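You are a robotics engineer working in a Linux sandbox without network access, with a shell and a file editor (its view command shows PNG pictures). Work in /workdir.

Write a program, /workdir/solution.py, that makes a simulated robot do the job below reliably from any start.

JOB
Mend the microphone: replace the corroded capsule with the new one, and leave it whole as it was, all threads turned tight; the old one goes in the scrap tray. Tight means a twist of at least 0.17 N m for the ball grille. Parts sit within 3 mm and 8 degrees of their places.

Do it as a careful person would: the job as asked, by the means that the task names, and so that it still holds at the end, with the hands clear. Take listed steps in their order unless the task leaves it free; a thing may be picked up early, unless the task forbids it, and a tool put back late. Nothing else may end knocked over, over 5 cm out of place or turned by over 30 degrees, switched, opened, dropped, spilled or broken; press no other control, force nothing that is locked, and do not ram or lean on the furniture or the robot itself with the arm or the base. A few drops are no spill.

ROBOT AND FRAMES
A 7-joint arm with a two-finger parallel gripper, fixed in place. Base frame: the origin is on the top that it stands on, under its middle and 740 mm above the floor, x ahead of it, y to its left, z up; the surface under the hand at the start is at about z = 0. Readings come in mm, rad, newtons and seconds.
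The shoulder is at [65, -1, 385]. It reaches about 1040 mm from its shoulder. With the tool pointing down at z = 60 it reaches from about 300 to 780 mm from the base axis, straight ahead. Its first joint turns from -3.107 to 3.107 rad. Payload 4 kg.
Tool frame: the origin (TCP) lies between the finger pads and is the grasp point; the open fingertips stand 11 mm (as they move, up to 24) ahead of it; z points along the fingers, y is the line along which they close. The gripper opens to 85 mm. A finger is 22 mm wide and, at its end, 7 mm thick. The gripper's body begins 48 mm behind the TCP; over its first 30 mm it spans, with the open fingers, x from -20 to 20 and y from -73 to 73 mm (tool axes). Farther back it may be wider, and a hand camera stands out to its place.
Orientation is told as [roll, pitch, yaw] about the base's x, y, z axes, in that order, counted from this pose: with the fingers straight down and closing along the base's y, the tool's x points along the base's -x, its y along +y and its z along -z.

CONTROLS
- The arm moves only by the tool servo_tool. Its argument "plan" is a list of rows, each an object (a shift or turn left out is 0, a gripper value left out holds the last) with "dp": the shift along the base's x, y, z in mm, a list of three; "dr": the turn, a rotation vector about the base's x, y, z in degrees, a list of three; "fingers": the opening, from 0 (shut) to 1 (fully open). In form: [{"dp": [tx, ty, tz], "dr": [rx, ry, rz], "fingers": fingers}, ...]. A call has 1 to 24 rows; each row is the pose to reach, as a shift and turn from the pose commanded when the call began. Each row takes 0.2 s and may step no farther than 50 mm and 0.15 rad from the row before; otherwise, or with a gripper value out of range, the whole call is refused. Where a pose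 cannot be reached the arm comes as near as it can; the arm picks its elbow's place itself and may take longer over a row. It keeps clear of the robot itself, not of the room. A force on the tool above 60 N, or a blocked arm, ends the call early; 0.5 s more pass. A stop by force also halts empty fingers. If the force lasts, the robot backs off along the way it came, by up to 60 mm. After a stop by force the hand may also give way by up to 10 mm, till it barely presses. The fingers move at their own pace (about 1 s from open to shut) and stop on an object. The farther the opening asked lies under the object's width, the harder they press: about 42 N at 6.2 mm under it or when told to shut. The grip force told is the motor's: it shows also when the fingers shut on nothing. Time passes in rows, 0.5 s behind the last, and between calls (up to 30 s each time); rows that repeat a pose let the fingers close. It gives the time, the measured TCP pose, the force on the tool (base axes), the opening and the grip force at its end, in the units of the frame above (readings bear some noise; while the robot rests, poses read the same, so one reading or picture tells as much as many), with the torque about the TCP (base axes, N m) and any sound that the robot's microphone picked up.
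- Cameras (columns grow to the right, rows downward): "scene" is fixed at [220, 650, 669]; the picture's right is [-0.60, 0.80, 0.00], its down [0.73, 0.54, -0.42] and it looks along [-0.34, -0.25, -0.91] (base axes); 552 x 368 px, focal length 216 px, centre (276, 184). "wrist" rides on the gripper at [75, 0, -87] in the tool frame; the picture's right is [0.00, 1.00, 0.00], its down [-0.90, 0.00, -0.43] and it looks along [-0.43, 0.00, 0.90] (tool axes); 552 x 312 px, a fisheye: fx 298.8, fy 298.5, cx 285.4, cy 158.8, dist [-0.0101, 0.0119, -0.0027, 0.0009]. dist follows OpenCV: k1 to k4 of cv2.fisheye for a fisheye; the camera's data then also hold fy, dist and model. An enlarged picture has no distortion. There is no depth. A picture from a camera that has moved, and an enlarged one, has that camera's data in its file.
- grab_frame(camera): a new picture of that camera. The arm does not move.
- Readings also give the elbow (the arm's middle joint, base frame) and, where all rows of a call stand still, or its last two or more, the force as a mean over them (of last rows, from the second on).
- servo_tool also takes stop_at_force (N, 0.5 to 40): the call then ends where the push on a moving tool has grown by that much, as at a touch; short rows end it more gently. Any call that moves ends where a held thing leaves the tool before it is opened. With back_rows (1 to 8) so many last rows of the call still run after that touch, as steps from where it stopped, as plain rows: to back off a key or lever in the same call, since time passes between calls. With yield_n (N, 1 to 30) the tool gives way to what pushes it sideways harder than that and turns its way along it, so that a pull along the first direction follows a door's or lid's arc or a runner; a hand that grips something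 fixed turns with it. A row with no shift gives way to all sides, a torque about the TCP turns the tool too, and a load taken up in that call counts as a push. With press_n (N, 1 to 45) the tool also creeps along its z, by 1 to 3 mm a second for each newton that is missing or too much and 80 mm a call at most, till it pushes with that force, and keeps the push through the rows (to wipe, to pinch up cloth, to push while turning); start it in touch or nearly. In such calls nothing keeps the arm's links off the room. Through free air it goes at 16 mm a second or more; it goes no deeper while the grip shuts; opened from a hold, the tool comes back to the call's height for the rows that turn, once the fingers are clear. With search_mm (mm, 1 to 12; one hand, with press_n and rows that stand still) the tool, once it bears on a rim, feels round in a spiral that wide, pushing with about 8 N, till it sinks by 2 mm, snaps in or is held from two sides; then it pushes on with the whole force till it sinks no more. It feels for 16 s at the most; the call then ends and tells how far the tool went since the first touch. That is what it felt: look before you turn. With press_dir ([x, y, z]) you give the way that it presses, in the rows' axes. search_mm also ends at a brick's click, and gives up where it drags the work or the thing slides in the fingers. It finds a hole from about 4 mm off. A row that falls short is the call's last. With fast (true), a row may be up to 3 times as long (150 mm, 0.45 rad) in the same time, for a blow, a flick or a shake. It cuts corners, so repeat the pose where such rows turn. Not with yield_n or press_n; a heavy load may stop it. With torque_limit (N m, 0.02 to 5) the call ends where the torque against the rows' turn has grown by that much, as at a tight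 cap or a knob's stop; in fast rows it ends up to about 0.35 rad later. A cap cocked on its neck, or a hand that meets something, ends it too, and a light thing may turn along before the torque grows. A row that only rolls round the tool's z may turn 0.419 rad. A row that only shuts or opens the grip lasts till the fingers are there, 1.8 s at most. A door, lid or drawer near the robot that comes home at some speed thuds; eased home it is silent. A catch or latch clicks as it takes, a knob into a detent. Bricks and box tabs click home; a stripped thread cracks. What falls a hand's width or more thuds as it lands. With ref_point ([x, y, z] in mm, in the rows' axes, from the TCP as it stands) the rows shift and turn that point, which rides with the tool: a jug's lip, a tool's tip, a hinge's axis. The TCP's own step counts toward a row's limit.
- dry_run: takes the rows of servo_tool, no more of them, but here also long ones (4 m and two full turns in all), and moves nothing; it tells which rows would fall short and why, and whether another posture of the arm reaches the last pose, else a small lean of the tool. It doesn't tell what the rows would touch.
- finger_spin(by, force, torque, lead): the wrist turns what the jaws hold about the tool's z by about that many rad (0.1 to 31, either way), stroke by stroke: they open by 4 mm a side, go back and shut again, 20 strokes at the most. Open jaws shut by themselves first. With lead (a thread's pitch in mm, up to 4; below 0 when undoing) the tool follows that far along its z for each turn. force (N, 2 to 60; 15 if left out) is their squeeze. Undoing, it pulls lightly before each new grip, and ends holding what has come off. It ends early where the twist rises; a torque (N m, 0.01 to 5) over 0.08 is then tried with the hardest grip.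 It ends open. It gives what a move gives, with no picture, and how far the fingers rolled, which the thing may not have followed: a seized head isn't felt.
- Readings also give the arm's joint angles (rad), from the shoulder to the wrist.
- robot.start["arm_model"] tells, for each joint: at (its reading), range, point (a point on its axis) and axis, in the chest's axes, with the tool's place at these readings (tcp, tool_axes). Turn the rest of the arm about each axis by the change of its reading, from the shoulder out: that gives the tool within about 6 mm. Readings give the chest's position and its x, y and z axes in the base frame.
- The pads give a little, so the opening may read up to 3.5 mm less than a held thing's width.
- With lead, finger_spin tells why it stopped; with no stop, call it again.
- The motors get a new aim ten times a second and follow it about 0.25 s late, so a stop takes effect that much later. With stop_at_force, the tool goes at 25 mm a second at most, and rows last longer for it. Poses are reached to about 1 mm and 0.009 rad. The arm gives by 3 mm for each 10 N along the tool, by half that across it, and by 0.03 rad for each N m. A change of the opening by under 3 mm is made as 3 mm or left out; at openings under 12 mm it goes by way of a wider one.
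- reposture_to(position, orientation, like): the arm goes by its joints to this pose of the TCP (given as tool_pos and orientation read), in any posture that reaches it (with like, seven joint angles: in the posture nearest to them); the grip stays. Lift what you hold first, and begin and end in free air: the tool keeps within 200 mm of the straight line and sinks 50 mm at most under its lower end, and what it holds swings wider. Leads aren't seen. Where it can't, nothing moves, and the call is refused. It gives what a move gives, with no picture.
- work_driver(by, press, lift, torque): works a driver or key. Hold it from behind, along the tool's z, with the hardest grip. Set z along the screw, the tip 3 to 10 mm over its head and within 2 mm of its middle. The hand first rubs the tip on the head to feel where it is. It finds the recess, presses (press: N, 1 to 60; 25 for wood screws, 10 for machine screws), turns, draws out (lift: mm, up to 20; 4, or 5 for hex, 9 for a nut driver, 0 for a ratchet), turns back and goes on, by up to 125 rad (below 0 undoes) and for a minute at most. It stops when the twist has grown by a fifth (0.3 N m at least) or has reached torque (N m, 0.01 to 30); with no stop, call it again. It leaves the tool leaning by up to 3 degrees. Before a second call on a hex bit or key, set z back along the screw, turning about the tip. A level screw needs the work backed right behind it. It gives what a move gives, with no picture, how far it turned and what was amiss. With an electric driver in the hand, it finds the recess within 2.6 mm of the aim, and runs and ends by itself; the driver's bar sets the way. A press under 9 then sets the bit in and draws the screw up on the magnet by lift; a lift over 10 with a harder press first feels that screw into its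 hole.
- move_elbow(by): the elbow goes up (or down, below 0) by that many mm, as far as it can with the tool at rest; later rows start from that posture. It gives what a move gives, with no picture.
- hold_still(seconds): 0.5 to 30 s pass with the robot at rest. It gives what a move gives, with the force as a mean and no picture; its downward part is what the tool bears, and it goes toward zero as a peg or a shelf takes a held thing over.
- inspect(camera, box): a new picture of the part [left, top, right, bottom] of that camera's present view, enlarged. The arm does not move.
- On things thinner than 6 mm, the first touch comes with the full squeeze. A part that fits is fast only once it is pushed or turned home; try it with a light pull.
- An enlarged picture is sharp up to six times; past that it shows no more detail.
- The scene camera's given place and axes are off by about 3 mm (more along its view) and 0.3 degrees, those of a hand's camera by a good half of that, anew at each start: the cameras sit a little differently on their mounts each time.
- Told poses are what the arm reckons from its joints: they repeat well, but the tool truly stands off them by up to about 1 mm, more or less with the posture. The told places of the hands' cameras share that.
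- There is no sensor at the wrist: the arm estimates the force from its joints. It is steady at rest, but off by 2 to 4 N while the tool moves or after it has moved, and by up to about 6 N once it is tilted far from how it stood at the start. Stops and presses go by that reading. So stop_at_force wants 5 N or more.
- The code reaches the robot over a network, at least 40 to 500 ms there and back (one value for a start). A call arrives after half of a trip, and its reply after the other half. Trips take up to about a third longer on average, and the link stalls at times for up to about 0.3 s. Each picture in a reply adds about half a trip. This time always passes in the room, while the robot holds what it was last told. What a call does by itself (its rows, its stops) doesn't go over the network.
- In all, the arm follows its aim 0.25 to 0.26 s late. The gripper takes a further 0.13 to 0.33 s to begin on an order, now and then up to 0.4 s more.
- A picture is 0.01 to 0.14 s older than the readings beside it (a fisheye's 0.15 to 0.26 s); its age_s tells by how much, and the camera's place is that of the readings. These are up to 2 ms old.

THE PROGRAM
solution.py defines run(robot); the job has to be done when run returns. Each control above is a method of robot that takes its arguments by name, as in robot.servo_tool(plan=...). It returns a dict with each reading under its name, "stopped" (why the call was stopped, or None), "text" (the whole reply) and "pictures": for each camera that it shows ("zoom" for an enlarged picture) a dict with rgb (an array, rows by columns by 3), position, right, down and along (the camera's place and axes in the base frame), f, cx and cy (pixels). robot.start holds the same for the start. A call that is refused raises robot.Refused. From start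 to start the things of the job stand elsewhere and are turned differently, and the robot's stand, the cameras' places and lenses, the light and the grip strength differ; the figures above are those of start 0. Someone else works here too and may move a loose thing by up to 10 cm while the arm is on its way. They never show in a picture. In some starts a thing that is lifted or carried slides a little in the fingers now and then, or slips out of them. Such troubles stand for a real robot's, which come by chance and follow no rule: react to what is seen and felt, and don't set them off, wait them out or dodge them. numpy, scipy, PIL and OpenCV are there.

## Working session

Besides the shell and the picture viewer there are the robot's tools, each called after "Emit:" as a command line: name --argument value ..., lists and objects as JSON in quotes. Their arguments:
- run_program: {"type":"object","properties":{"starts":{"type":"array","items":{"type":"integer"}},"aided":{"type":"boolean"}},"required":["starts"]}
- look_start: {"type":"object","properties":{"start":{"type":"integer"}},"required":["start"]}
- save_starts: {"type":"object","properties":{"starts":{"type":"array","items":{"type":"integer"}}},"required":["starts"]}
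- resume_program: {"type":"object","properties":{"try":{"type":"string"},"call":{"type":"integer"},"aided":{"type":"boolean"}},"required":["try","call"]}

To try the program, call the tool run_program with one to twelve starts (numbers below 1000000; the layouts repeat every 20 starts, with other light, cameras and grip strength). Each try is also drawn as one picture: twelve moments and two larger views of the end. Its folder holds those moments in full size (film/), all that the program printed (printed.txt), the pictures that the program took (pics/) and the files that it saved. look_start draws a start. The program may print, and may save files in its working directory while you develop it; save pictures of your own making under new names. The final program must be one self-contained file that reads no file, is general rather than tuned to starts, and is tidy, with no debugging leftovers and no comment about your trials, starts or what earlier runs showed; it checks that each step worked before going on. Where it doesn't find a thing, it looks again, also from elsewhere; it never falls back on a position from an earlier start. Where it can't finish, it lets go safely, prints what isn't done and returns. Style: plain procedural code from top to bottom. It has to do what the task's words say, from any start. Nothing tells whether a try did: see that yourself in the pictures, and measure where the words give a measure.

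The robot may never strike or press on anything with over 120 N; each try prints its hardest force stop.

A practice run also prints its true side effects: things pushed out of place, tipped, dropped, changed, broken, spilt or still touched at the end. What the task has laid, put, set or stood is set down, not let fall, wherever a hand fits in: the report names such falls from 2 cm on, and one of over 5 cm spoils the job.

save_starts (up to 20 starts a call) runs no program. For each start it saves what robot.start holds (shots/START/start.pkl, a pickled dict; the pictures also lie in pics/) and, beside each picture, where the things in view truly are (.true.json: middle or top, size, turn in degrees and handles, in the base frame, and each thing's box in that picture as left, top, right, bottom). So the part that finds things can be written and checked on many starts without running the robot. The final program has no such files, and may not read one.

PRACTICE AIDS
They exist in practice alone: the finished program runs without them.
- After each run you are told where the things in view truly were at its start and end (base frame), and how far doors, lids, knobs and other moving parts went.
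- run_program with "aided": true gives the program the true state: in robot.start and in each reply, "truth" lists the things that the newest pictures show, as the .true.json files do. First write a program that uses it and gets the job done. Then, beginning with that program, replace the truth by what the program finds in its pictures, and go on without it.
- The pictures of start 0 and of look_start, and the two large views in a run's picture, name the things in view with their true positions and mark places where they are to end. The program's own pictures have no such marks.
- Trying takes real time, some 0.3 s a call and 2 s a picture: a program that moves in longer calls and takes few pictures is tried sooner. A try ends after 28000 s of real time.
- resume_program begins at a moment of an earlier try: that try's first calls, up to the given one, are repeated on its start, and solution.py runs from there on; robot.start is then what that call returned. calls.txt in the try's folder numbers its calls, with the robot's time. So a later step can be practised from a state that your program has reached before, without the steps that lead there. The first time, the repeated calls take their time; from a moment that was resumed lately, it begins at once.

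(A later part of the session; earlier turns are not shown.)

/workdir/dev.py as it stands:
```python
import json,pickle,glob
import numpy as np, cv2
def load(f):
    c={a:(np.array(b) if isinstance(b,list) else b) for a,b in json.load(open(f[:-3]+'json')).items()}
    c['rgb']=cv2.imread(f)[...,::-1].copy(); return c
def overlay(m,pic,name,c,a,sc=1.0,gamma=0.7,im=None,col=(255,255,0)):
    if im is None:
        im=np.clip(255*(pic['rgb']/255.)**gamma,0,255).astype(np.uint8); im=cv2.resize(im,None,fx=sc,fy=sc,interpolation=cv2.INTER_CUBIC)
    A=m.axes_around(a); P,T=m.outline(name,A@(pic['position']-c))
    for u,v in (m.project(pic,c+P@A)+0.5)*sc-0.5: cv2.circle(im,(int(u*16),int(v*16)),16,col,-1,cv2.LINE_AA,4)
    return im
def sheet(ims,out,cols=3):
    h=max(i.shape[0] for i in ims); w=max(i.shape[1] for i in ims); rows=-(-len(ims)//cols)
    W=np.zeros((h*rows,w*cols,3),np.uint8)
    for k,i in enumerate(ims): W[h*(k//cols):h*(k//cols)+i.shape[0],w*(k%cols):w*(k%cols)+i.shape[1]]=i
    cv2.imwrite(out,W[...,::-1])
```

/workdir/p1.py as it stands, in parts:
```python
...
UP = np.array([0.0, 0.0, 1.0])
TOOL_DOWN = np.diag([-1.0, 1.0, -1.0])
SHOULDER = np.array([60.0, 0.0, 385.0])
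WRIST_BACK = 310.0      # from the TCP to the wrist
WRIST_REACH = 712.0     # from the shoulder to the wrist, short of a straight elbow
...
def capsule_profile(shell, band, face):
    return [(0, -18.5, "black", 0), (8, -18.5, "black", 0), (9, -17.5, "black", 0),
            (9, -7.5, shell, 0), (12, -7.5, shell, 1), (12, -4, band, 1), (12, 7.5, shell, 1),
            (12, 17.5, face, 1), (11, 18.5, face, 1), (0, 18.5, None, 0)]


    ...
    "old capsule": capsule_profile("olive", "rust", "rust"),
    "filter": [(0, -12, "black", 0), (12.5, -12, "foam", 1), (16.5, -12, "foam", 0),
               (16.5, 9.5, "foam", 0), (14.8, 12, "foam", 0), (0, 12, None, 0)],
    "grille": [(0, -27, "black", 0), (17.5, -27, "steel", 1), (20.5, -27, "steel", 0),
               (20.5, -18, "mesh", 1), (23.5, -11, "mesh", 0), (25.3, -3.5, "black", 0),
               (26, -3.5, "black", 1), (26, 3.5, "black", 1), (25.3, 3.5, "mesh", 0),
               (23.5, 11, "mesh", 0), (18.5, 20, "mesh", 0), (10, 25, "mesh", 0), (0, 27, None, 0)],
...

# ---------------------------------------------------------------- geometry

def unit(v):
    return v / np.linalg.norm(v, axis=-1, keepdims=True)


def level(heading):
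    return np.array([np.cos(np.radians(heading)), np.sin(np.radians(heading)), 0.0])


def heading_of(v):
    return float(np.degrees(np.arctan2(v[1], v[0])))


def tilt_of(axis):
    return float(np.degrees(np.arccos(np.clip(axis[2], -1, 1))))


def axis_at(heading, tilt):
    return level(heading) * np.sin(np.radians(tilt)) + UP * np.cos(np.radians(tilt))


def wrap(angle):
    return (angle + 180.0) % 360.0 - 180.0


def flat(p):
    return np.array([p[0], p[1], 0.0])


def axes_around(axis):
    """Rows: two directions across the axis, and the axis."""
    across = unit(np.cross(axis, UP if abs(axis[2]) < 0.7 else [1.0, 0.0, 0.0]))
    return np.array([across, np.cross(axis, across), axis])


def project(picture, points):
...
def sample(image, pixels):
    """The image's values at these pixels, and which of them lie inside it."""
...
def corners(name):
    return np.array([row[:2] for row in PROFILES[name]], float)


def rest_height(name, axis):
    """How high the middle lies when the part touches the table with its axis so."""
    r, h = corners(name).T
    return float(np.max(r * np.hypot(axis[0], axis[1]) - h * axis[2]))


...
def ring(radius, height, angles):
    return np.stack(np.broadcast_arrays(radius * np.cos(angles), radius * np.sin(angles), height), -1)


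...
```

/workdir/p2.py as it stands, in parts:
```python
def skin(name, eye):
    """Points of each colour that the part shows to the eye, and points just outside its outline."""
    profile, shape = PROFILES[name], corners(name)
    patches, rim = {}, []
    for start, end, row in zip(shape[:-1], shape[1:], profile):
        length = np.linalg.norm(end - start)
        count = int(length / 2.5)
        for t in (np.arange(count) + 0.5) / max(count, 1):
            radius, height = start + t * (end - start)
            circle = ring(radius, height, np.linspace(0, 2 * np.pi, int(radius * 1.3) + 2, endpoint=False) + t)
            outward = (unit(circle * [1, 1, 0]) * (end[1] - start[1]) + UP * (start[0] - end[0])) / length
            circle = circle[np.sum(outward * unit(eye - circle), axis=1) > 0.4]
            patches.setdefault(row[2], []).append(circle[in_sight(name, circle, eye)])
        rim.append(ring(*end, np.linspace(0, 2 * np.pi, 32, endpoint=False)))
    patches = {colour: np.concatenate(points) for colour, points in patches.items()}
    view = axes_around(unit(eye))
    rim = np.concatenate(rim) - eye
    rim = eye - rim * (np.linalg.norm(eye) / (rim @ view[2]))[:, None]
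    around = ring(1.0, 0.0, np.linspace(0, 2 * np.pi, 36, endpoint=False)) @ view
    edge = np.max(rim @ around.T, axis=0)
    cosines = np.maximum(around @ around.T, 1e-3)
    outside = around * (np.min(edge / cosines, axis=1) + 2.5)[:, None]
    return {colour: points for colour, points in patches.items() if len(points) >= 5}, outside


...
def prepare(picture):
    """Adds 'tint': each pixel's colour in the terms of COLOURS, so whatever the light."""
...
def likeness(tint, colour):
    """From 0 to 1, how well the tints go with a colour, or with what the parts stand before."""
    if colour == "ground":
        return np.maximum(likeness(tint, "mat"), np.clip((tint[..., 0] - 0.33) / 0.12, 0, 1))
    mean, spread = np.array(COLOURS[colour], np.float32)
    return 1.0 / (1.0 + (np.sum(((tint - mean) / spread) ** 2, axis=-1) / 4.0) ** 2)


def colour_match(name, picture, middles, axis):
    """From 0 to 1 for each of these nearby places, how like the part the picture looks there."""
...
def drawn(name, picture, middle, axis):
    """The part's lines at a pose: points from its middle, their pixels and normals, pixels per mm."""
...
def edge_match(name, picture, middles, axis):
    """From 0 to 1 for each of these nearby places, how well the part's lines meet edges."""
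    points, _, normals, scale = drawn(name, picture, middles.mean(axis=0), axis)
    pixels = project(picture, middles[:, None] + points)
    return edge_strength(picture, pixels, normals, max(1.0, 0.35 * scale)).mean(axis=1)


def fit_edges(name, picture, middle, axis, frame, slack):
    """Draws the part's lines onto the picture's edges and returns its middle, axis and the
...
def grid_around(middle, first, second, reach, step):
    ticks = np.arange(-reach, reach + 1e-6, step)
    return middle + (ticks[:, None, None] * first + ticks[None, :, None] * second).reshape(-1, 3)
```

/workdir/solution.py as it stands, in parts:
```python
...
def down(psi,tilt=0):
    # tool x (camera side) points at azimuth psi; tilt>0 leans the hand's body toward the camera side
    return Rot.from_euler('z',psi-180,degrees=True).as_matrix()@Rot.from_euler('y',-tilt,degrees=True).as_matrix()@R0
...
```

View /tmp/t.png

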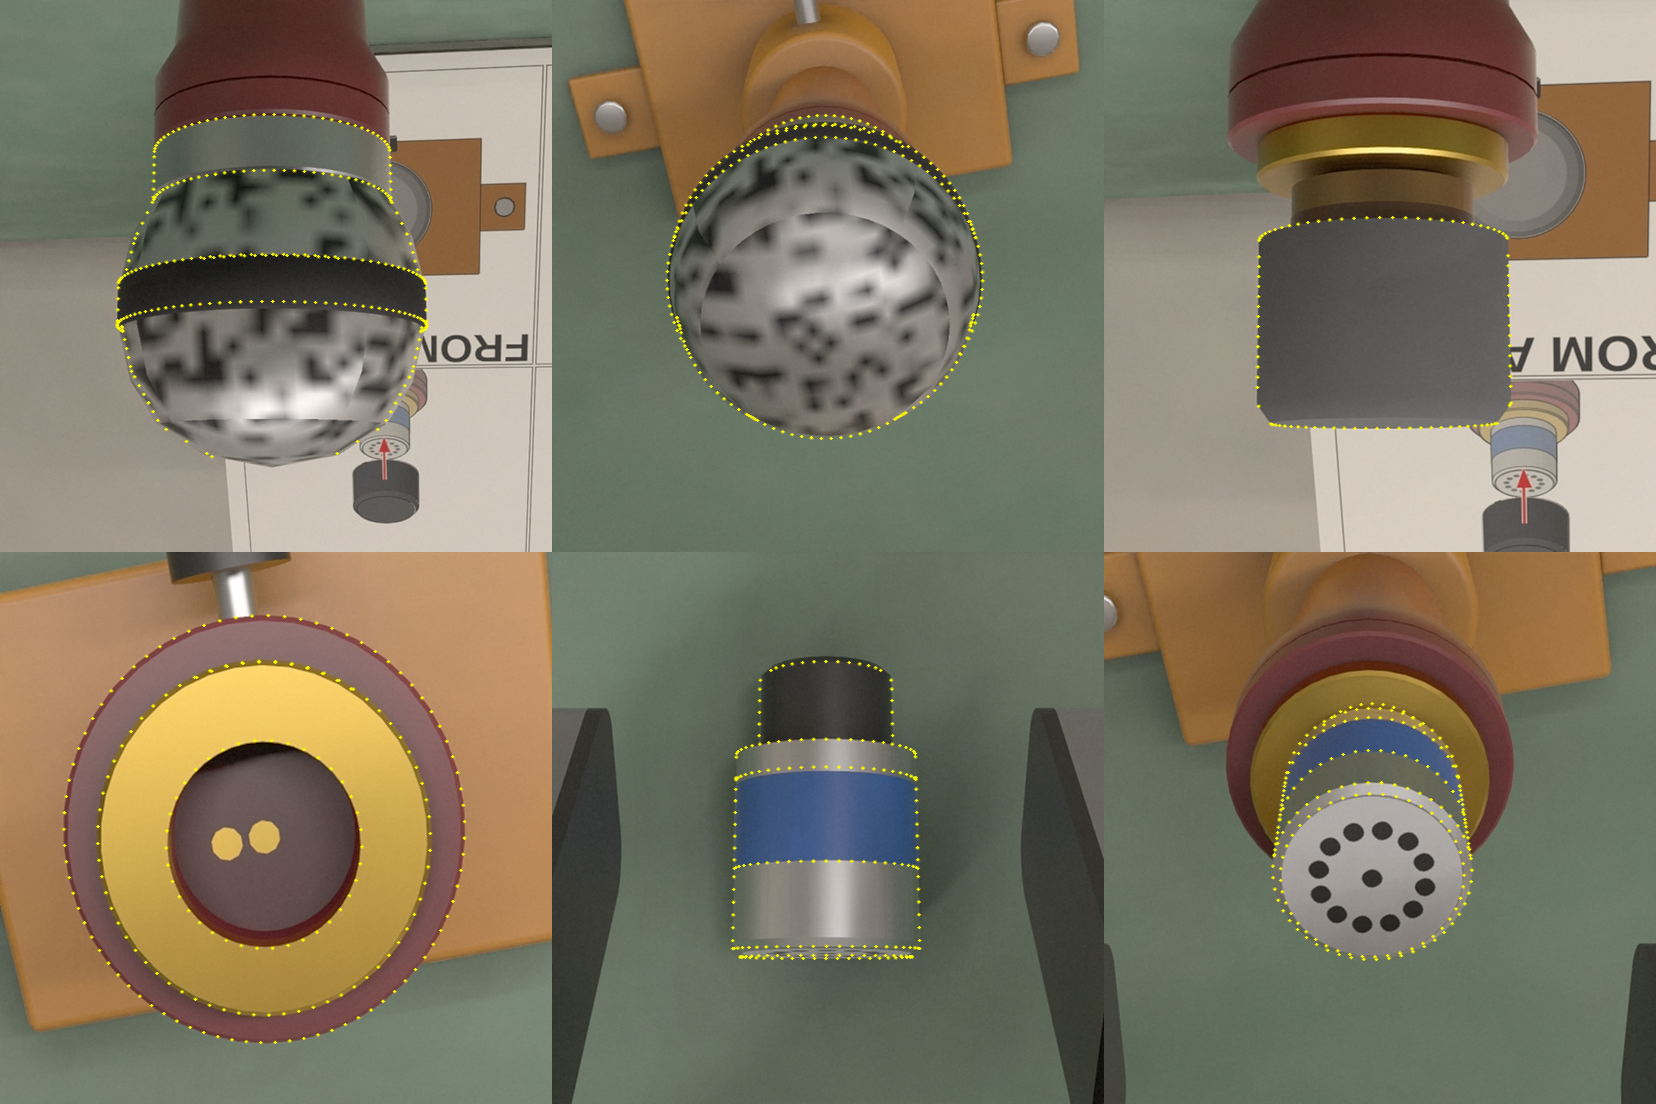

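```bash
cd /workdir; python3 - <<'EOF'
s=open('p1.py').read()
s=s.replace("(12, -4, band, 1), (12, 7.5, shell, 1)","(12, -3.5, band, 1), (12, 7.3, shell, 1)")
s=s.replace('(16.5, -12, "foam", 0),\n               (16.5, 9.5, "foam", 0), (14.8, 12, "foam", 0)','(16.25, -12, "foam", 0),\n               (16.25, 9.5, "foam", 0), (14.6, 12, "foam", 0)')
s=s.replace('(26, 3.5, "black", 1), (25.3, 3.5, "mesh", 0)','(26, 4.2, "black", 1), (25.3, 4.2, "mesh", 0)')
s=s.replace('''

# ---------------------------------------------------------------- geometry
''','''
# How each part is gripped: its width, the opening that holds it, the point of its axis that is
# taken, how far that lies ahead of the TCP, and its tilt when it lies on its side.
CAPSULE_GRIP = SimpleNamespace(width=24.0, hold=0.0, point=4.5, ahead=15.0, lying=90.0)
GRIPS = {
    "new capsule": CAPSULE_GRIP,
    "old capsule": CAPSULE_GRIP,
    "filter": SimpleNamespace(width=32.5, hold=30.5, point=2.0, ahead=12.0, lying=90.0),
    "grille": SimpleNamespace(width=52.0, hold=0.0, point=0.0, ahead=2.0, lying=77.0),
}

# The height of each part's middle in the microphone as it stands in its holder.
SEATS = {"socket": 123.0, "old capsule": 130.5, "new capsule": 130.5, "filter": 143.0, "grille": 145.0}

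THREAD_PITCH = 1.0
TIGHTEN_TO = 0.45       # N m, well over the 0.17 asked for
SURVEY_HEIGHT = 330.0
CELL = 2.5              # of the maps of the table
MAP_REACH = 500.0       # from the microphone to the maps' edges


class Unfinished(Exception):
    """The job cannot go on."""


class Setback(Exception):
    """A step went wrong in a way that a new attempt may mend."""


# ---------------------------------------------------------------- geometry
''')
open('p1.py','w').write(s)
s=open('p2.py').read()
s=s.replace("axis=1) > 0.4]","axis=1) > 0.3]")
s+='''

def resting_axes(name, step):
    """The ways in which the part can rest on the table."""
    tilts = (GRIPS[name].lying, 110.0, 145.0) if name == "grille" else (GRIPS[name].lying,)
    return [UP, -UP] + [axis_at(h, tilt) for tilt in tilts for h in np.arange(0.0, 360.0, step)]


def recognise(name, picture, guesses, frame, slack, keep=6):
    """The best fit among the guesses, each a grid of middles with an axis; None if all are poor."""
    rough = []
    for middles, axis in guesses:
        score = colour_match(name, picture, middles, axis) + 0.5 * edge_match(name, picture, middles, axis)
        rough.append((score.max(), middles[score.argmax()], axis))
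    rough.sort(key=lambda entry: -entry[0])
    free = [frame[:, i] for i in sorted(range(3), key=lambda i: -slack[i])[:2]]
    best = None
    for _, middle, axis in rough[:keep]:
        middles = grid_around(middle, *free, 3.0, 0.5)
        middle = middles[edge_match(name, picture, middles, axis).argmax()]
        middle, axis, share = fit_edges(name, picture, middle, axis, frame, slack)
        colour = colour_match(name, picture, middle[None], axis)[0]
        length = len(drawn(name, picture, middle, axis)[0]) / (8.0 * corners(name)[:, 0].max())
        score = colour + share + 0.25 * length * (2 * share - 1)
        if best is None or score > best.score:
            best = SimpleNamespace(middle=middle, axis=axis, share=share, colour=colour, score=score)
    return best if best.share > 0.5 and best.colour > 0.5 else None


def top_view(picture, around, reach, height):
    """The picture's tints on a level square of cells, which cells it shows, and their places."""
    places = grid_around(flat(around) + UP * height, level(0), level(90), reach, CELL)
    places = places.reshape(int(np.sqrt(len(places))), -1, 3)
    tint, inside = sample(picture["tint"], project(picture, places))
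    return tint, inside & ((places - picture["position"]) @ picture["along"] > 0), places


def blobs(mask, places):
    """Each patch of the mask as its cells, its rectangle's middle, long side and short side."""
    labels, count = ndimage.label(ndimage.binary_closing(mask, iterations=2))
    for label in np.flatnonzero(np.bincount(labels.ravel(), minlength=count + 1)[1:] > 150) + 1:
        cells = labels == label
        middle, sides, _ = cv2.minAreaRect(places[cells][:, :2].astype(np.float32))
        yield cells, flat(middle), max(sides), min(sides)


def spot_holders(picture):
    """Places of orange plates that lie on the mat; those drawn on the leaflet lie on paper."""
    tint, inside, places = top_view(picture, SHOULDER, 950.0, 10.0)
    orange = inside & (tint[..., 0] > 0.38) & (tint[..., 0] < 0.95) & (tint[..., 1] < -0.13)
    mat = likeness(tint, "mat") > 0.5
    found = []
    for cells, middle, long, short in blobs(orange, places):
        away = ndimage.distance_transform_edt(~cells) * CELL
        on_mat = np.mean(mat[(away > 8) & (away < 25) & inside])
        if 50 < long < 190 and 30 < short < 130 and on_mat > 0.4 and reach_of(middle) > 250:
            found.append((on_mat - abs(long - 115) / 300 - abs(short - 65) / 300, middle))
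    return found


def spot_tray(picture, around):
    """The scrap tray's middle and outline, if the picture shows it whole."""
    tint, inside, places = top_view(picture, around, MAP_REACH, 16.0)
    red = inside & (tint[..., 0] > 0.5) & (tint[..., 1] > -0.1)
    for cells, middle, long, short in blobs(red, places):
        if abs(long - 110) < 16 and abs(short - 85) < 16 and cells.sum() * CELL ** 2 > 0.6 * long * short:
            box = cv2.boxPoints(cv2.minAreaRect(places[cells][:, :2].astype(np.float32)))
            return SimpleNamespace(middle=middle, box=box)
    return None
'''
open('p2.py','w').write(s)
EOF
cat > p3.py <<'EOF'


# ---------------------------------------------------------------- the arm

def act(job, control, **arguments):
    job.reading = getattr(job.robot, control)(**arguments)
    job.heard += str(job.reading.get("heard", ""))
    return job.reading


def tcp(job):
    return np.array(job.reading["tool_pos"], float)


def tool_axes(job):
    return Rotation.from_euler("xyz", job.reading["orientation"]).as_matrix() @ TOOL_DOWN


def attitude(heading, lean=0.0):
    return Rotation.from_euler("yz", [-lean, heading - 180.0], degrees=True).as_matrix() @ TOOL_DOWN


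def split(axes):
    """An attitude as a heading and the rotation vector that then leans it."""
    turn = np.cross(-UP, axes[:, 2])
    turn *= np.radians(tilt_of(-axes[:, 2])) / (np.linalg.norm(turn) + 1e-12)
    return heading_of(Rotation.from_rotvec(-turn).apply(axes[:, 0])), turn


def bearing(p):
    return heading_of(p - SHOULDER)


def reach_of(p):
    return float(np.linalg.norm(flat(p - SHOULDER)))


def stretch(p, axes):
    return float(np.linalg.norm(p - axes[:, 2] * WRIST_BACK - SHOULDER))


def tip_length(opening):
    return 24.3 - 13.3 * (opening / 85.0) ** 2.4


def way(job, start, end, axes, step):
    """Poses along a line, turning from the present attitude the way round that the wrist allows."""
    (h0, lean0), (h1, lean1) = split(tool_axes(job)), split(axes)
    joint = np.degrees(job.reading["joint angles"][6])
    wound = joint + wrap(h0 - bearing(start) - joint)
    turn = wrap(h1 - h0)
    if abs(turn) > 10:
        turn = wrap(h1 - bearing(end)) - wound + wrap(bearing(end) - bearing(start))
    angle = np.radians(abs(turn)) + np.linalg.norm(lean1 - lean0)
    count = int(np.ceil(max(np.linalg.norm(end - start) / step, angle / 0.14, 1)))
    return [(start + (end - start) * t,
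             Rotation.from_rotvec(lean0 + (lean1 - lean0) * t).as_matrix() @ attitude(h0 + turn * t))
            for t in np.arange(1, count + 1) / count]


def follow(job, poses, **options):
    """Runs through the poses and returns why it stopped, if it did."""
    origin, axes = tcp(job), tool_axes(job)
    poses = poses + poses[-1:]
    for first in range(0, len(poses), 24):
        batch = poses[first:first + 24]
        plan = [{"dp": (p - origin).tolist(),
                 "dr": Rotation.from_matrix(a @ axes.T).as_rotvec(degrees=True).tolist()} for p, a in batch]
        if act(job, "servo_tool", plan=plan, **options)["stopped"]:
            return job.reading["stopped"]
        origin, axes = batch[-1]
    return None


def move(job, target, axes=None, step=35.0):
    """Goes straight through free air and makes sure of arriving, with whatever is held."""
    axes = tool_axes(job) if axes is None else axes
    for _ in range(4):
        stopped = follow(job, way(job, tcp(job), target, axes, step))
        if job.held and stopped:
            check_held(job)
        if stopped and "left the tool" not in stopped:
            raise Setback("the arm was stopped: " + stopped)
        askew = Rotation.from_matrix(tool_axes(job) @ axes.T).magnitude()
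        if not stopped and np.linalg.norm(tcp(job) - target) < 2.5 and askew < 0.03:
            return
    raise Setback("the arm cannot get there")


def line_up(job, target, axes):
    """Moves, then takes out what the joints' friction leaves of the error."""
    move(job, target, axes, 15.0)
    for _ in range(3):
        error = flat(target - tcp(job))
        if np.linalg.norm(error) < 0.35:
            break
        nudge(job, 0.7 * error)


def nudge(job, shift, turn=(0.0, 0.0, 0.0)):
    """Shifts the aim, whatever the tool bears on."""
    return act(job, "servo_tool", plan=[{"dp": list(map(float, shift)), "dr": list(map(float, turn))}] * 2)


def feel(job, target, force=6.0, enough=3.0, tries=2):
    """Goes toward the target till a touch and returns the way left. The force reading wanders,
    so an early stop counts only when it comes again."""
    axes = tool_axes(job)
    for _ in range(tries):
        stopped = follow(job, way(job, tcp(job), target, axes, 4.5), stop_at_force=force)
        left = float(np.linalg.norm(tcp(job) - target))
        if not stopped or left < enough or "left the tool" in stopped:
            break
    return left


def fingers(job, opening):
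    return act(job, "servo_tool", plan=[{"fingers": float(np.clip(opening / 85.0, 0, 1))}])["gripper_width"]


def let_go(job):
    fingers(job, job.reading["gripper_width"] + 16)
    job.held = None


def raise_elbow(job):
    """The elbow drifts aside as the wrist turns; one posture keeps the arm's own error the same."""
    if abs(job.reading["joint angles"][2]) > 0.3:
        act(job, "move_elbow", by=300)


# ---------------------------------------------------------------- the hand camera

def placed(job, picture):
    """A hand camera picture, with the camera's place corrected by the calibration."""
    axes = tool_axes(job)
    turn = axes @ Rotation.from_rotvec(job.camera_error[3:]).as_matrix() @ axes.T
    picture = dict(picture, position=picture["position"] + axes @ job.camera_error[:3])
    for key in ("right", "down", "along"):
        picture[key] = turn @ unit(picture[key])
    return picture


def snapshot(job):
    return prepare(placed(job, job.robot.grab_frame(camera="wrist")["pictures"]["wrist"]))


def close_up(job, point, radius):
    """An enlarged picture of what lies within the radius of a point."""
    lens, inward = job.lens, tool_axes(job).T @ (point - tcp(job))
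    half = radius * lens["f"] / np.linalg.norm(inward - lens["position"])
    size = np.array(lens["rgb"].shape[1::-1])
    pixel = np.clip(project(lens, inward), 20, size - 20)
    box = [int(v) for v in (*np.maximum(pixel - half, 0), *np.minimum(pixel + half, size))]
    return prepare(placed(job, job.robot.inspect(camera="wrist", box=box)["pictures"]["zoom"]))


def see_seated(job, name, reach=4.0, picture=None, slack=(3, 3, 0.05, 0.05, 0.05, 0.05)):
    """The part as it sits on the microphone, or None."""
    middle = job.mic + UP * SEATS[name]
    picture = picture or close_up(job, middle, corners(name).max() + reach + 8)
    guesses = [(grid_around(middle, level(0), level(90), reach, 2.0), UP)]
    return recognise(name, picture, guesses, np.eye(3), slack)


def see_resting(job, name, near):
    """The part as it rests on the table near a place, whichever way up, or None."""
    picture = close_up(job, near, corners(name).max() + 24)
    guesses = [(grid_around(flat(near) + UP * rest_height(name, axis), level(0), level(90), 18.0, 3.0), axis)
               for axis in resting_axes(name, 15.0 if name != "grille" else 30.0)]
    seen = recognise(name, picture, guesses, np.eye(3), (4, 4, 1.5, 6, 6, 10), keep=8)
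    if seen is None:
        return None
    tilt, side = tilt_of(seen.axis), heading_of(seen.axis)
    steady = min((0.0, GRIPS[name].lying, 180.0), key=lambda t: abs(t - tilt))
    if abs(steady - tilt) < 8:
        axis = axis_at(side, steady)
        ray = seen.middle - picture["position"]
        middle = seen.middle + ray * (rest_height(name, axis) - seen.middle[2]) / ray[2]
        seen.middle, seen.axis, _ = fit_edges(name, picture, middle, axis, np.eye(3), (3, 3, 0.05, 0.05, 0.05, 5))
    return seen


def held_pose(job):
    axes = tool_axes(job)
    return tcp(job) + axes @ job.held.middle, axes @ job.held.axis


def see_held(job):
    """The held part's middle and axis in the tool's axes, and the picture; it may have slid."""
    name, axes = job.held.name, tool_axes(job)
    middle, axis = held_pose(job)
    picture = close_up(job, middle, corners(name).max() + 14)
    middles = grid_around(middle, axes[:, 0], axes[:, 2], 12.0, 2.0)
    guesses = [(middles, Rotation.from_rotvec(axes[:, 1] * np.radians(a)).apply(axis))
               for a in (0, -8, 8, -16, 16, -25, 25, -35, 35)]
    seen = recognise(name, picture, guesses, axes, (4, 2, 4, 1, 6, 1), keep=3)
    if seen is None:
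        return None
    return axes.T @ (seen.middle - tcp(job)), axes.T @ seen.axis


def check_held(job):
    """Follows a part that has slid in the fingers; gives up one that has slipped out."""
    held = job.held
    seen = see_held(job) if job.reading["gripper_width"] > GRIPS[held.name].width - 5 else None
    if seen is None:
        job.held = None
        job.places.pop(held.name, None)
        raise Setback(f"the {held.name} slipped out of the fingers")
    if held.first_seen is None:
        held.first_seen = (seen[0] - held.middle, seen[1] - held.axis)
    middle, axis = seen[0] - held.first_seen[0], unit(seen[1] - held.first_seen[1])
    ray = unit(middle - job.lens["position"])
    slide = middle - held.middle
    if np.linalg.norm(np.cross(slide, ray)) > 0.3 or abs(slide @ ray) > 1.5 or axis @ held.axis < 0.999:
        held.middle, held.axis = middle, axis


# ---------------------------------------------------------------- the table

def cell_of(job, points):
    cells = np.rint((points[..., :2] - job.map_middle[:2] + MAP_REACH) / CELL).astype(int)
    return tuple(np.moveaxis(np.clip(cells, 0, int(2 * MAP_REACH / CELL)), -1, 0))


def map_table(job, pictures):
    """Notes which cells show bare mat from any side, and where the tray stands."""
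    job.pictures, job.map_middle, job.bare = pictures, job.mic.copy(), False
    for picture in pictures:
        tint, inside, job.cells = top_view(picture, job.mic, MAP_REACH, 0.0)
        job.bare = job.bare | ndimage.binary_opening(inside & (likeness(tint, "mat") > 0.6), iterations=2)
    job.bare = ~ndimage.binary_opening(~job.bare)
    trays = [tray for tray in (spot_tray(picture, job.mic) for picture in pictures) if tray]
    job.tray = trays[0] if trays else None


def relief(job, without=None):
    """How high things may stand over each cell, a margin included; 0 over bare mat."""
    def around(point):
        return np.linalg.norm(job.cells[..., :2] - point[:2], axis=-1)

    taken = ~job.bare
    for point in job.vacated + ([job.places[without].middle] if without in job.places else []):
        taken &= (around(point) > 30) | (around(job.mic) < 45)
    heights = taken * np.minimum(12 + 2.2 * CELL * ndimage.distance_transform_edt(taken), 275.0)
    from_mic = around(job.mic)
    heights[taken & (from_mic < 70)] = 10
    heights[taken & (from_mic < 45)] = 45
    heights[from_mic < 21] = SEATS["socket"]
    if job.on_top:
        heights[from_mic < corners(job.on_top)[:, 0].max()] = SEATS[job.on_top] + corners(job.on_top)[-1, 1]
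    if job.tray:
        tray = np.zeros(heights.shape, np.uint8)
        cv2.fillConvexPoly(tray, np.stack(cell_of(job, job.tray.box)[::-1], 1).astype(np.int32), 1)
        heights[ndimage.binary_dilation(tray, iterations=3) & (heights > 24) & (from_mic > 45)] = 24
        heights[tray > 0] = 0 if without == "tray" else 24
    for name, place in job.places.items():
        if name != without:
            size = np.linalg.norm(corners(name), axis=1).max()
            heights[around(place.middle) < size] = place.middle[2] + rest_height(name, -place.axis)
    return ndimage.maximum_filter(heights, size=5)


def hull(job, opening):
    """Points all over the hand and the wrist, and over what is held, in the tool's axes."""
    half, knuckle = opening / 2, 58 + 0.18 * opening
    boxes = [((-11, 11), (half, half + 8), (-15, tip_length(opening))),
             ((-13, 13), (half, half + 17), (-20, 3)),
             ((-15, 15), (half, 40 + 0.38 * opening), (-48, -20)),
             ((-20, 20), (0, knuckle), (-90, -48)),
             ((-78, 40), (0, 22), (-105, -58)),
             ((-40, 40), (0, 40), (-150, -72)),
             ((40, 98), (0, 18), (-112, -84)),
             ((40, 92), (0, 48), (-178, -142)),
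             ((-48, 48), (0, 48), (-345, -150))]
    points = []
    for box in boxes:
        ticks = [np.linspace(low, high, int((high - low) / 11) + 2) for low, high in box]
        points.append(np.stack(np.meshgrid(*ticks), -1).reshape(-1, 3))
    points += [p * [1, -1, 1] for p in points]
    if job.held:
        angles = np.linspace(0, 2 * np.pi, 16, endpoint=False)
        body = np.concatenate([ring(r, h, angles) for r, h in corners(job.held.name)])
        points.append(job.held.middle + body @ axes_around(job.held.axis))
    return np.concatenate(points)


def headroom(job, heights, points, p, axes):
    """How far the hand in this pose stays above the things under it."""
    world = p + points @ axes.T
    under = heights[cell_of(job, world)]
    return float(np.min(np.where(under > 0, world[:, 2] - under, 99.0)))


def travel(job, target, axes):
    """Goes up as far as the things on the way ask, across, and down to the target."""
    start = tcp(job)
    heights, points = relief(job), hull(job, job.reading["gripper_width"])
    top = max(start[2], target[2])
    while top < SURVEY_HEIGHT:
        poses = way(job, flat(start) + UP * top, flat(target) + UP * top, axes, 10.0)
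        lowest = min(top + (points @ a[2]).min() for _, a in poses)
        if lowest > 10 and all(headroom(job, heights, points, p, a) > 15 for p, a in poses):
            break
        top += 10.0
    if top > start[2] + 1:
        move(job, flat(start) + UP * top, step=25.0)
    move(job, flat(target) + UP * top, axes)
    if top > target[2] + 1:
        move(job, target, axes, 25.0)


def look_round(job, over):
    """Pictures of the table, taken from above a place toward four sides."""
    over = flat(SHOULDER) + level(bearing(over)) * np.clip(reach_of(over), 380, 650)
    if tcp(job)[2] < SURVEY_HEIGHT - 40:
        rise(job)
    side = 1 if job.reading["joint angles"][6] > 0 else -1
    for turn in (135, 45, -45, -135):
        move(job, over + UP * SURVEY_HEIGHT, attitude(bearing(over) + side * turn))
        yield snapshot(job)


def rise(job):
    """Takes the hand up out of everything's way."""
    heading, axes = split(tool_axes(job))[0], tool_axes(job)
    p = tcp(job)
    move(job, flat(p) + UP * max(p[2], 230.0 if stretch(flat(p) + UP * 230, axes) < WRIST_REACH else 130.0), step=25.0)
    over = flat(SHOULDER) + level(bearing(p)) * np.clip(reach_of(p), 380, 650)
    move(job, over + UP * SURVEY_HEIGHT, attitude(heading))


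def survey(job, further=()):
    pictures = [picture for over in (job.mic, *further) for picture in look_round(job, over)]
    job.vacated = []
    map_table(job, pictures)


def candidates(job, name):
    """Poses at which the last survey's pictures look like the part, the best first."""
    heights = relief(job, without=name)
    edge_near = ndimage.distance_transform_edt(~job.bare) * CELL
    likely = ~job.bare & (edge_near > 4) & (edge_near < 50) & (np.linalg.norm(job.cells - job.mic, axis=-1) > 28)
    for other, place in job.places.items():
        if other != name:
            likely &= np.linalg.norm(job.cells - flat(place.middle), axis=-1) > 25
    likely[1::2], likely[:, 1::2] = False, False
    spots = job.cells[likely]
    main = {"new capsule": "blue", "old capsule": "rust", "filter": "foam", "grille": "mesh"}[name]
    size = corners(name)[:, 0].max()
    tinted, seen_by = 0.0, 0.0
    for picture in job.pictures:
        tint, inside = sample(picture["tint"], project(picture, spots + UP * 1.3 * size))
        tinted, seen_by = tinted + inside * likeness(tint, main), seen_by + inside
    spots = spots[tinted > 0.2 * seen_by]
    found = []
    tiles = np.floor(spots[:, :2] / 60).astype(int)
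    for tile in np.unique(tiles, axis=0):
        near = spots[np.all(tiles == tile, axis=1)]
        views = sorted(job.pictures, key=lambda p: -colour_match(name, p, near + UP * size, UP).max())[:2]
        if colour_match(name, views[0], near + UP * size, UP).max() < 0.3:
            continue
        for axis in resting_axes(name, 30.0 if name != "grille" else 90.0):
            middles = near + UP * rest_height(name, axis)
            score = np.mean([colour_match(name, picture, middles, axis) for picture in views], axis=0)
            found.append(SimpleNamespace(middle=middles[score.argmax()], axis=axis, score=score.max()))
    best = []
    for place in sorted(found, key=lambda f: -f.score):
        taken = [b.middle for b in best] + job.false_leads
        if place.score > 0.55 and all(np.linalg.norm(flat(place.middle - p)) > 25 for p in taken):
            best.append(place)
    return best


def whereabouts(job, name):
    """Where the part is thought to rest; if that is not known, it is looked for."""
    if name not in job.places:
        wider = [job.mic + 260 * level(bearing(job.mic) + a) for a in (90, 180, 270, 0)]
        for further in ((), wider):
            survey(job, further)
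            found = candidates(job, name)
            if found:
                job.places[name] = found[0]
                break
        else:
            raise Unfinished(f"the {name} is nowhere to be seen")
    return job.places[name]
EOF
cat > p4.py <<'EOF'


# ---------------------------------------------------------------- picking up and setting down

def grip_point(name, middle, axis, axes):
    """The TCP's place for gripping the part, far enough back that the fingertips miss the table."""
    grip = GRIPS[name]
    point = middle + axis * grip.point * (abs(axis @ axes[:, 1]) < 0.7)
    ahead = tip_length(grip.width) + (11 * abs(axes[2, 0]) + 2.5 - point[2]) / -axes[2, 2]
    return point - axes[:, 2] * max(grip.ahead, ahead)


def open_for(name, axis, axes):
    end_on = abs(axis @ axes[:, 1]) > 0.7
    return (np.ptp(corners(name)[:, 1]) if end_on else GRIPS[name].width) + 18


def awkwardness(job, heights, points, p, heading, lean):
    """A cost for holding the hand so, infinite where it would touch something or not reach."""
    axes, wound = attitude(heading, lean), abs(wrap(heading - bearing(p)))
    extent = stretch(p, axes)
    if wound > (150 if abs(lean) < 10 else 100) or not 330 < extent < WRIST_REACH:
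        return np.inf
    room = headroom(job, heights, points, p, axes)
    if room < 0:
        return np.inf
    return max(0, 30 - room) / 10 + wound / 100 + max(0, abs(extent - 570) - 90) / 40


def choose_grip(job, name, place, aim):
    """The heading and lean with which to take a resting part, or None. The aim is 'straight'
    (from right above), 'turn' (so that it can be set down more upright) or 'any'."""
    tilt, side = tilt_of(place.axis), heading_of(place.axis)
    on_end = tilt < 8 or tilt > 172
    half_turn = min(tilt, 90.0) / 2
    if on_end:
        leans = {"straight": [0], "turn": [45, -45], "any": [0, 20, -20, 40, -40]}[aim]
        options = [(bearing(place.middle) + h, lean) for h in range(-150, 151, 15) for lean in leans]
    elif aim == "turn":
        options = [(side, half_turn), (side + 180, -half_turn)]
    else:
        turns = (0, 180) if name == "grille" else (0, 180, 90, 270)
        options = [(side + h, lean) for h in turns for lean in (0, 20, -20, 40, -40)]
    heights, hulls, best = relief(job, without=name), {}, (np.inf, None)
    for heading, lean in options:
        axes = attitude(heading, lean)
        opening = open_for(name, place.axis, axes)
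        points = hulls.setdefault(opening, hull(job, opening))
        cost = awkwardness(job, heights, points, grip_point(name, place.middle, place.axis, axes), heading, lean)
        cost += abs(lean) / 20 + (lean > 0) + (opening > GRIPS[name].width + 19)
        best = min(best, (cost, (heading, lean)), key=lambda entry: entry[0])
    return best[1]


def close_on(job, name, middle, axis, width):
    """Shuts the fingers on the part and notes how it sits in them."""
    grip = GRIPS[name]
    if not -5 < fingers(job, grip.hold and grip.hold + width - grip.width) - width < 3:
        let_go(job)
        raise Setback(f"the fingers missed the {name}")
    axes = tool_axes(job)
    job.held = SimpleNamespace(name=name, middle=axes.T @ (middle - tcp(job)) * [1, 0, 1],
                               axis=axes.T @ axis, first_seen=None)


def pick_up(job, name, upright):
    """Finds the part and takes it. With upright, the grip is one from right above if it stands
    on its foot and else one that can turn it; returns whether it is the former."""
    for _ in range(8):
        place = whereabouts(job, name)
        stands = tilt_of(place.axis) < 8
        wanted = choose_grip(job, name, place, "straight" if stands else "turn") if upright else None
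        heading, lean = wanted or choose_grip(job, name, place, "any") or (None, None)
        if heading is None:
            job.false_leads.append(job.places.pop(name).middle)
            continue
        axes = attitude(heading, lean)
        opening = open_for(name, place.axis, axes)
        fingers(job, opening)
        travel(job, grip_point(name, place.middle, place.axis, axes) - axes[:, 2] * (30 + opening / 2), axes)
        seen = see_resting(job, name, place.middle)
        if seen is None:
            job.false_leads.append(job.places.pop(name).middle)
            continue
        job.places[name] = seen
        if np.linalg.norm(seen.middle - place.middle) > 8 or seen.axis @ place.axis < np.cos(np.radians(7)):
            continue
        if 8 < tilt_of(seen.axis) < 172:
            axes = attitude(heading + wrap(heading_of(seen.axis) - heading_of(place.axis)), lean)
        target = grip_point(name, seen.middle, seen.axis, axes)
        line_up(job, target - axes[:, 2] * (15 + opening / 2), axes)
        if feel(job, target, 7.0) > 3:
            move(job, tcp(job) - axes[:, 2] * 40)
            del job.places[name]
            continue
        close_on(job, name, seen.middle, seen.axis, opening - 18)
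        check_held(job)
        job.vacated.append(job.places.pop(name).middle)
        job.false_leads = []
        move(job, tcp(job) + UP * 25, step=10.0)
        return bool(wanted) and stands
    raise Setback(f"the {name} could not be taken")


def resting_lean(job):
    """The lean that brings the held part to the most upright way of resting within easy reach."""
    axis = job.held.axis
    if abs(axis[1]) > 0.7:
        return 0.0
    in_hand, lying = np.degrees(np.arctan2(axis[0], -axis[2])), GRIPS[job.held.name].lying
    leans = [wrap(tilt - in_hand) for tilt in (0.0, lying, -lying, 180.0)]
    return next((lean for lean in leans if abs(lean) < 53), min(leans, key=abs))


def touchdown(job, spot, axes, floor=0.0):
    """The TCP's place at which the held part rests on this spot."""
    return flat(spot) + UP * (floor + rest_height(job.held.name, axes @ job.held.axis)) - axes @ job.held.middle


def choose_spot(job, lean):
    """A roomy bare spot near the microphone for the held part, and the heading to take there."""
    name, heights = job.held.name, relief(job)
    room = ndimage.distance_transform_edt(heights == 0) * CELL
    spots, room = job.cells[::6, ::6].reshape(-1, 3), room[::6, ::6].ravel()
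    reach = np.linalg.norm(flat(SHOULDER)[:2] - spots[:, :2], axis=1)
    costs = (np.linalg.norm(spots - job.mic, axis=1) + 0.3 * np.linalg.norm(spots - flat(tcp(job)), axis=1)
             + 4 * np.maximum(0, 85 - room) + 2 * np.maximum(0, abs(reach - 560) - 60))
    costs[(room < 45) | (reach < 400) | (reach > 690)] = np.inf
    points, best = hull(job, job.reading["gripper_width"] + 18), (np.inf, None)
    for index in np.argsort(costs)[:min(120, np.isfinite(costs).sum())]:
        if costs[index] > best[0]:
            break
        spot = spots[index]
        for heading in bearing(spot) + np.arange(-135, 136, 15):
            axes = attitude(heading, lean)
            cost = awkwardness(job, heights, points, touchdown(job, spot, axes), heading, lean)
            axis = axes @ job.held.axis
            if 30 < tilt_of(axis) < 150:
                side = heading_of(axis)
                cost += min(awkwardness(job, heights, points, spot + UP * 30, h, l)
                            for h, l in ((side, 45), (side + 180, -45)))
            best = min(best, (costs[index] + 25 * cost, (spot, heading)), key=lambda entry: entry[0])
    if best[1] is None:
        raise Unfinished(f"there is no room on the table for the {name}")
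    return best[1]


def is_bare(job, spot):
    """Whether the hand camera shows mat at the spot, beside the held part and the fingers."""
    picture = snapshot(job)
    points = grid_around(flat(spot), level(0), level(90), 36.0, 4.0)
    rays = unit(points - picture["position"]) @ tool_axes(job)
    tint, inside = sample(picture["tint"], project(picture, points))
    shown = inside & (rays[:, 0] / rays[:, 2] > -0.42)
    return np.sum(shown & (likeness(tint, "mat") < 0.2)) < 12


def set_down(job):
    """Sets the held part on a free spot of the table, as upright as this grip allows."""
    name = job.held.name
    for _ in range(4):
        lean = resting_lean(job)
        spot, heading = choose_spot(job, lean)
        axes = attitude(heading, lean)
        travel(job, touchdown(job, spot, axes) + UP * 30 - axes[:, 2] * 50, axes)
        if not is_bare(job, spot):
            survey(job)
            continue
        move(job, touchdown(job, spot, axes) + UP * 16, axes, 20.0)
        check_held(job)
        axes = attitude(heading, resting_lean(job))
        target = touchdown(job, spot, axes)
        move(job, target + UP * 10, axes)
        if feel(job, target - UP * (1.0 if name == "filter" else 3.0), 5.0, 6.0) > 9:
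            move(job, tcp(job) + UP * 30)
            survey(job)
            continue
        middle, axis = held_pose(job)
        job.places[name] = SimpleNamespace(middle=middle, axis=UP if tilt_of(axis) < 15 else axis)
        let_go(job)
        move(job, tcp(job) + UP * 45, step=15.0)
        return
    raise Unfinished(f"the {name} could not be set down")


def pick_upright(job, name):
    """Ends holding the part from right above, after standing it on its foot if need be."""
    for _ in range(6):
        if pick_up(job, name, upright=True):
            return
        set_down(job)
    raise Setback(f"the {name} could not be stood upright")


# ---------------------------------------------------------------- work at the microphone

def work_attitude(job, lean=0.0):
    return attitude(bearing(job.mic), lean)


def sight_grille(job, picture, reach):
    """One sighting of the grille for the calibration: where the camera was and where it saw it."""
    seen = see_seated(job, "grille", reach, picture, (3, 3, 2, 0.05, 0.05, 0.05))
    if seen:
        job.sightings.append((picture["position"], tool_axes(job), seen.middle - picture["position"]))
    return seen


def calibrate(job):
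    """Solves for the microphone's axis and the hand camera's mounting error from the sightings."""
    def misses(x):
        grille, turn = np.array([x[0], x[1], SEATS["grille"]]), Rotation.from_rotvec(x[5:])
        rows = [x[2:5] / 1.8, x[5:] / np.radians(0.2)]
        for eye, axes, sight in job.sightings:
            sight = axes @ turn.apply(axes.T @ sight)
            miss = eye + axes @ x[2:5] + sight - grille
            rows += [np.cross(miss, unit(sight)) / (0.0015 * np.linalg.norm(sight)),
                     [miss @ unit(sight) / (1e-4 * sight @ sight)]]
        return np.concatenate(rows)

    x = least_squares(misses, np.concatenate([job.mic[:2], np.zeros(6)]), loss="soft_l1", f_scale=2.0,
                      x_scale=[1] * 5 + [0.005] * 3).x
    job.mic, job.camera_error = flat(x), x[2:]


def holder_leads(job):
    """Places where the holder may be: from the first pictures, then from a sweep of the table."""
    def ranked(pictures):
        found = [lead for picture in pictures for lead in spot_holders(prepare(dict(picture)))]
        return [middle for _, middle in sorted(found, key=lambda lead: -lead[0])[:3]]

    first = bearing(tcp(job))
    yield from ranked(job.robot.start["pictures"].values())
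    for turn in (0, 35, -35, -70, -105):
        yield from ranked(list(look_round(job, SHOULDER + 560 * level(first + turn))))


def find_microphone(job):
    """Finds the microphone, calibrates the hand camera on its grille and maps the table."""
    for job.mic in holder_leads(job):
        job.sightings = []
        if reach_of(job.mic) > 720:
            continue
        side = 1 if job.reading["joint angles"][6] > 0 else -1
        move(job, job.mic + UP * SURVEY_HEIGHT, attitude(bearing(job.mic) + side * 135))
        seen = sight_grille(job, close_up(job, job.mic + UP * SEATS["grille"], 85), 50.0)
        if seen:
            job.mic = flat(seen.middle)
            break
    else:
        raise Unfinished("the microphone is nowhere to be seen")
    views = []
    for picture in look_round(job, job.mic):
        sight_grille(job, picture, 6.0)
        views.append((picture, tool_axes(job)))
    for turn, back in ((-135, 0), (-45, 55), (45, 0), (135, 55)):
        heading = bearing(job.mic) + side * turn
        move(job, job.mic + UP * 205 - level(heading) * back, attitude(heading))
        sight_grille(job, close_up(job, job.mic + UP * SEATS["grille"], 38), 6.0)
    if len(job.sightings) < 6:
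        raise Unfinished("the grille cannot be made out")
    calibrate(job)
    map_table(job, [picture for picture, _ in views])
    found = candidates(job, "new capsule")
    if found:
        job.places["new capsule"] = found[0]


def hover(job, height, lean=0.0):
    travel(job, job.mic + UP * height, work_attitude(job, lean))
    raise_elbow(job)


def grip_seated(job, name):
    """Takes hold of a part that sits on the microphone."""
    grip, middle, axes = GRIPS[name], job.mic + UP * SEATS[name], work_attitude(job)
    fingers(job, grip.width + 22)
    hover(job, SEATS[name] + 65)
    seen = see_seated(job, name)
    if seen is None:
        raise Setback(f"the {name} is not on the microphone")
    job.mic = flat(seen.middle)
    target = job.mic + UP * (SEATS[name] + grip.point + grip.ahead)
    line_up(job, target + UP * 30, axes)
    if feel(job, target, 7.0) > 3:
        raise Setback(f"the fingers do not get round the {name}")
    close_on(job, name, seen.middle, UP, grip.width)


def unscrew(job):
    """Turns the gripped grille off its thread and lifts it clear."""
    job.held = None
    for _ in range(5):
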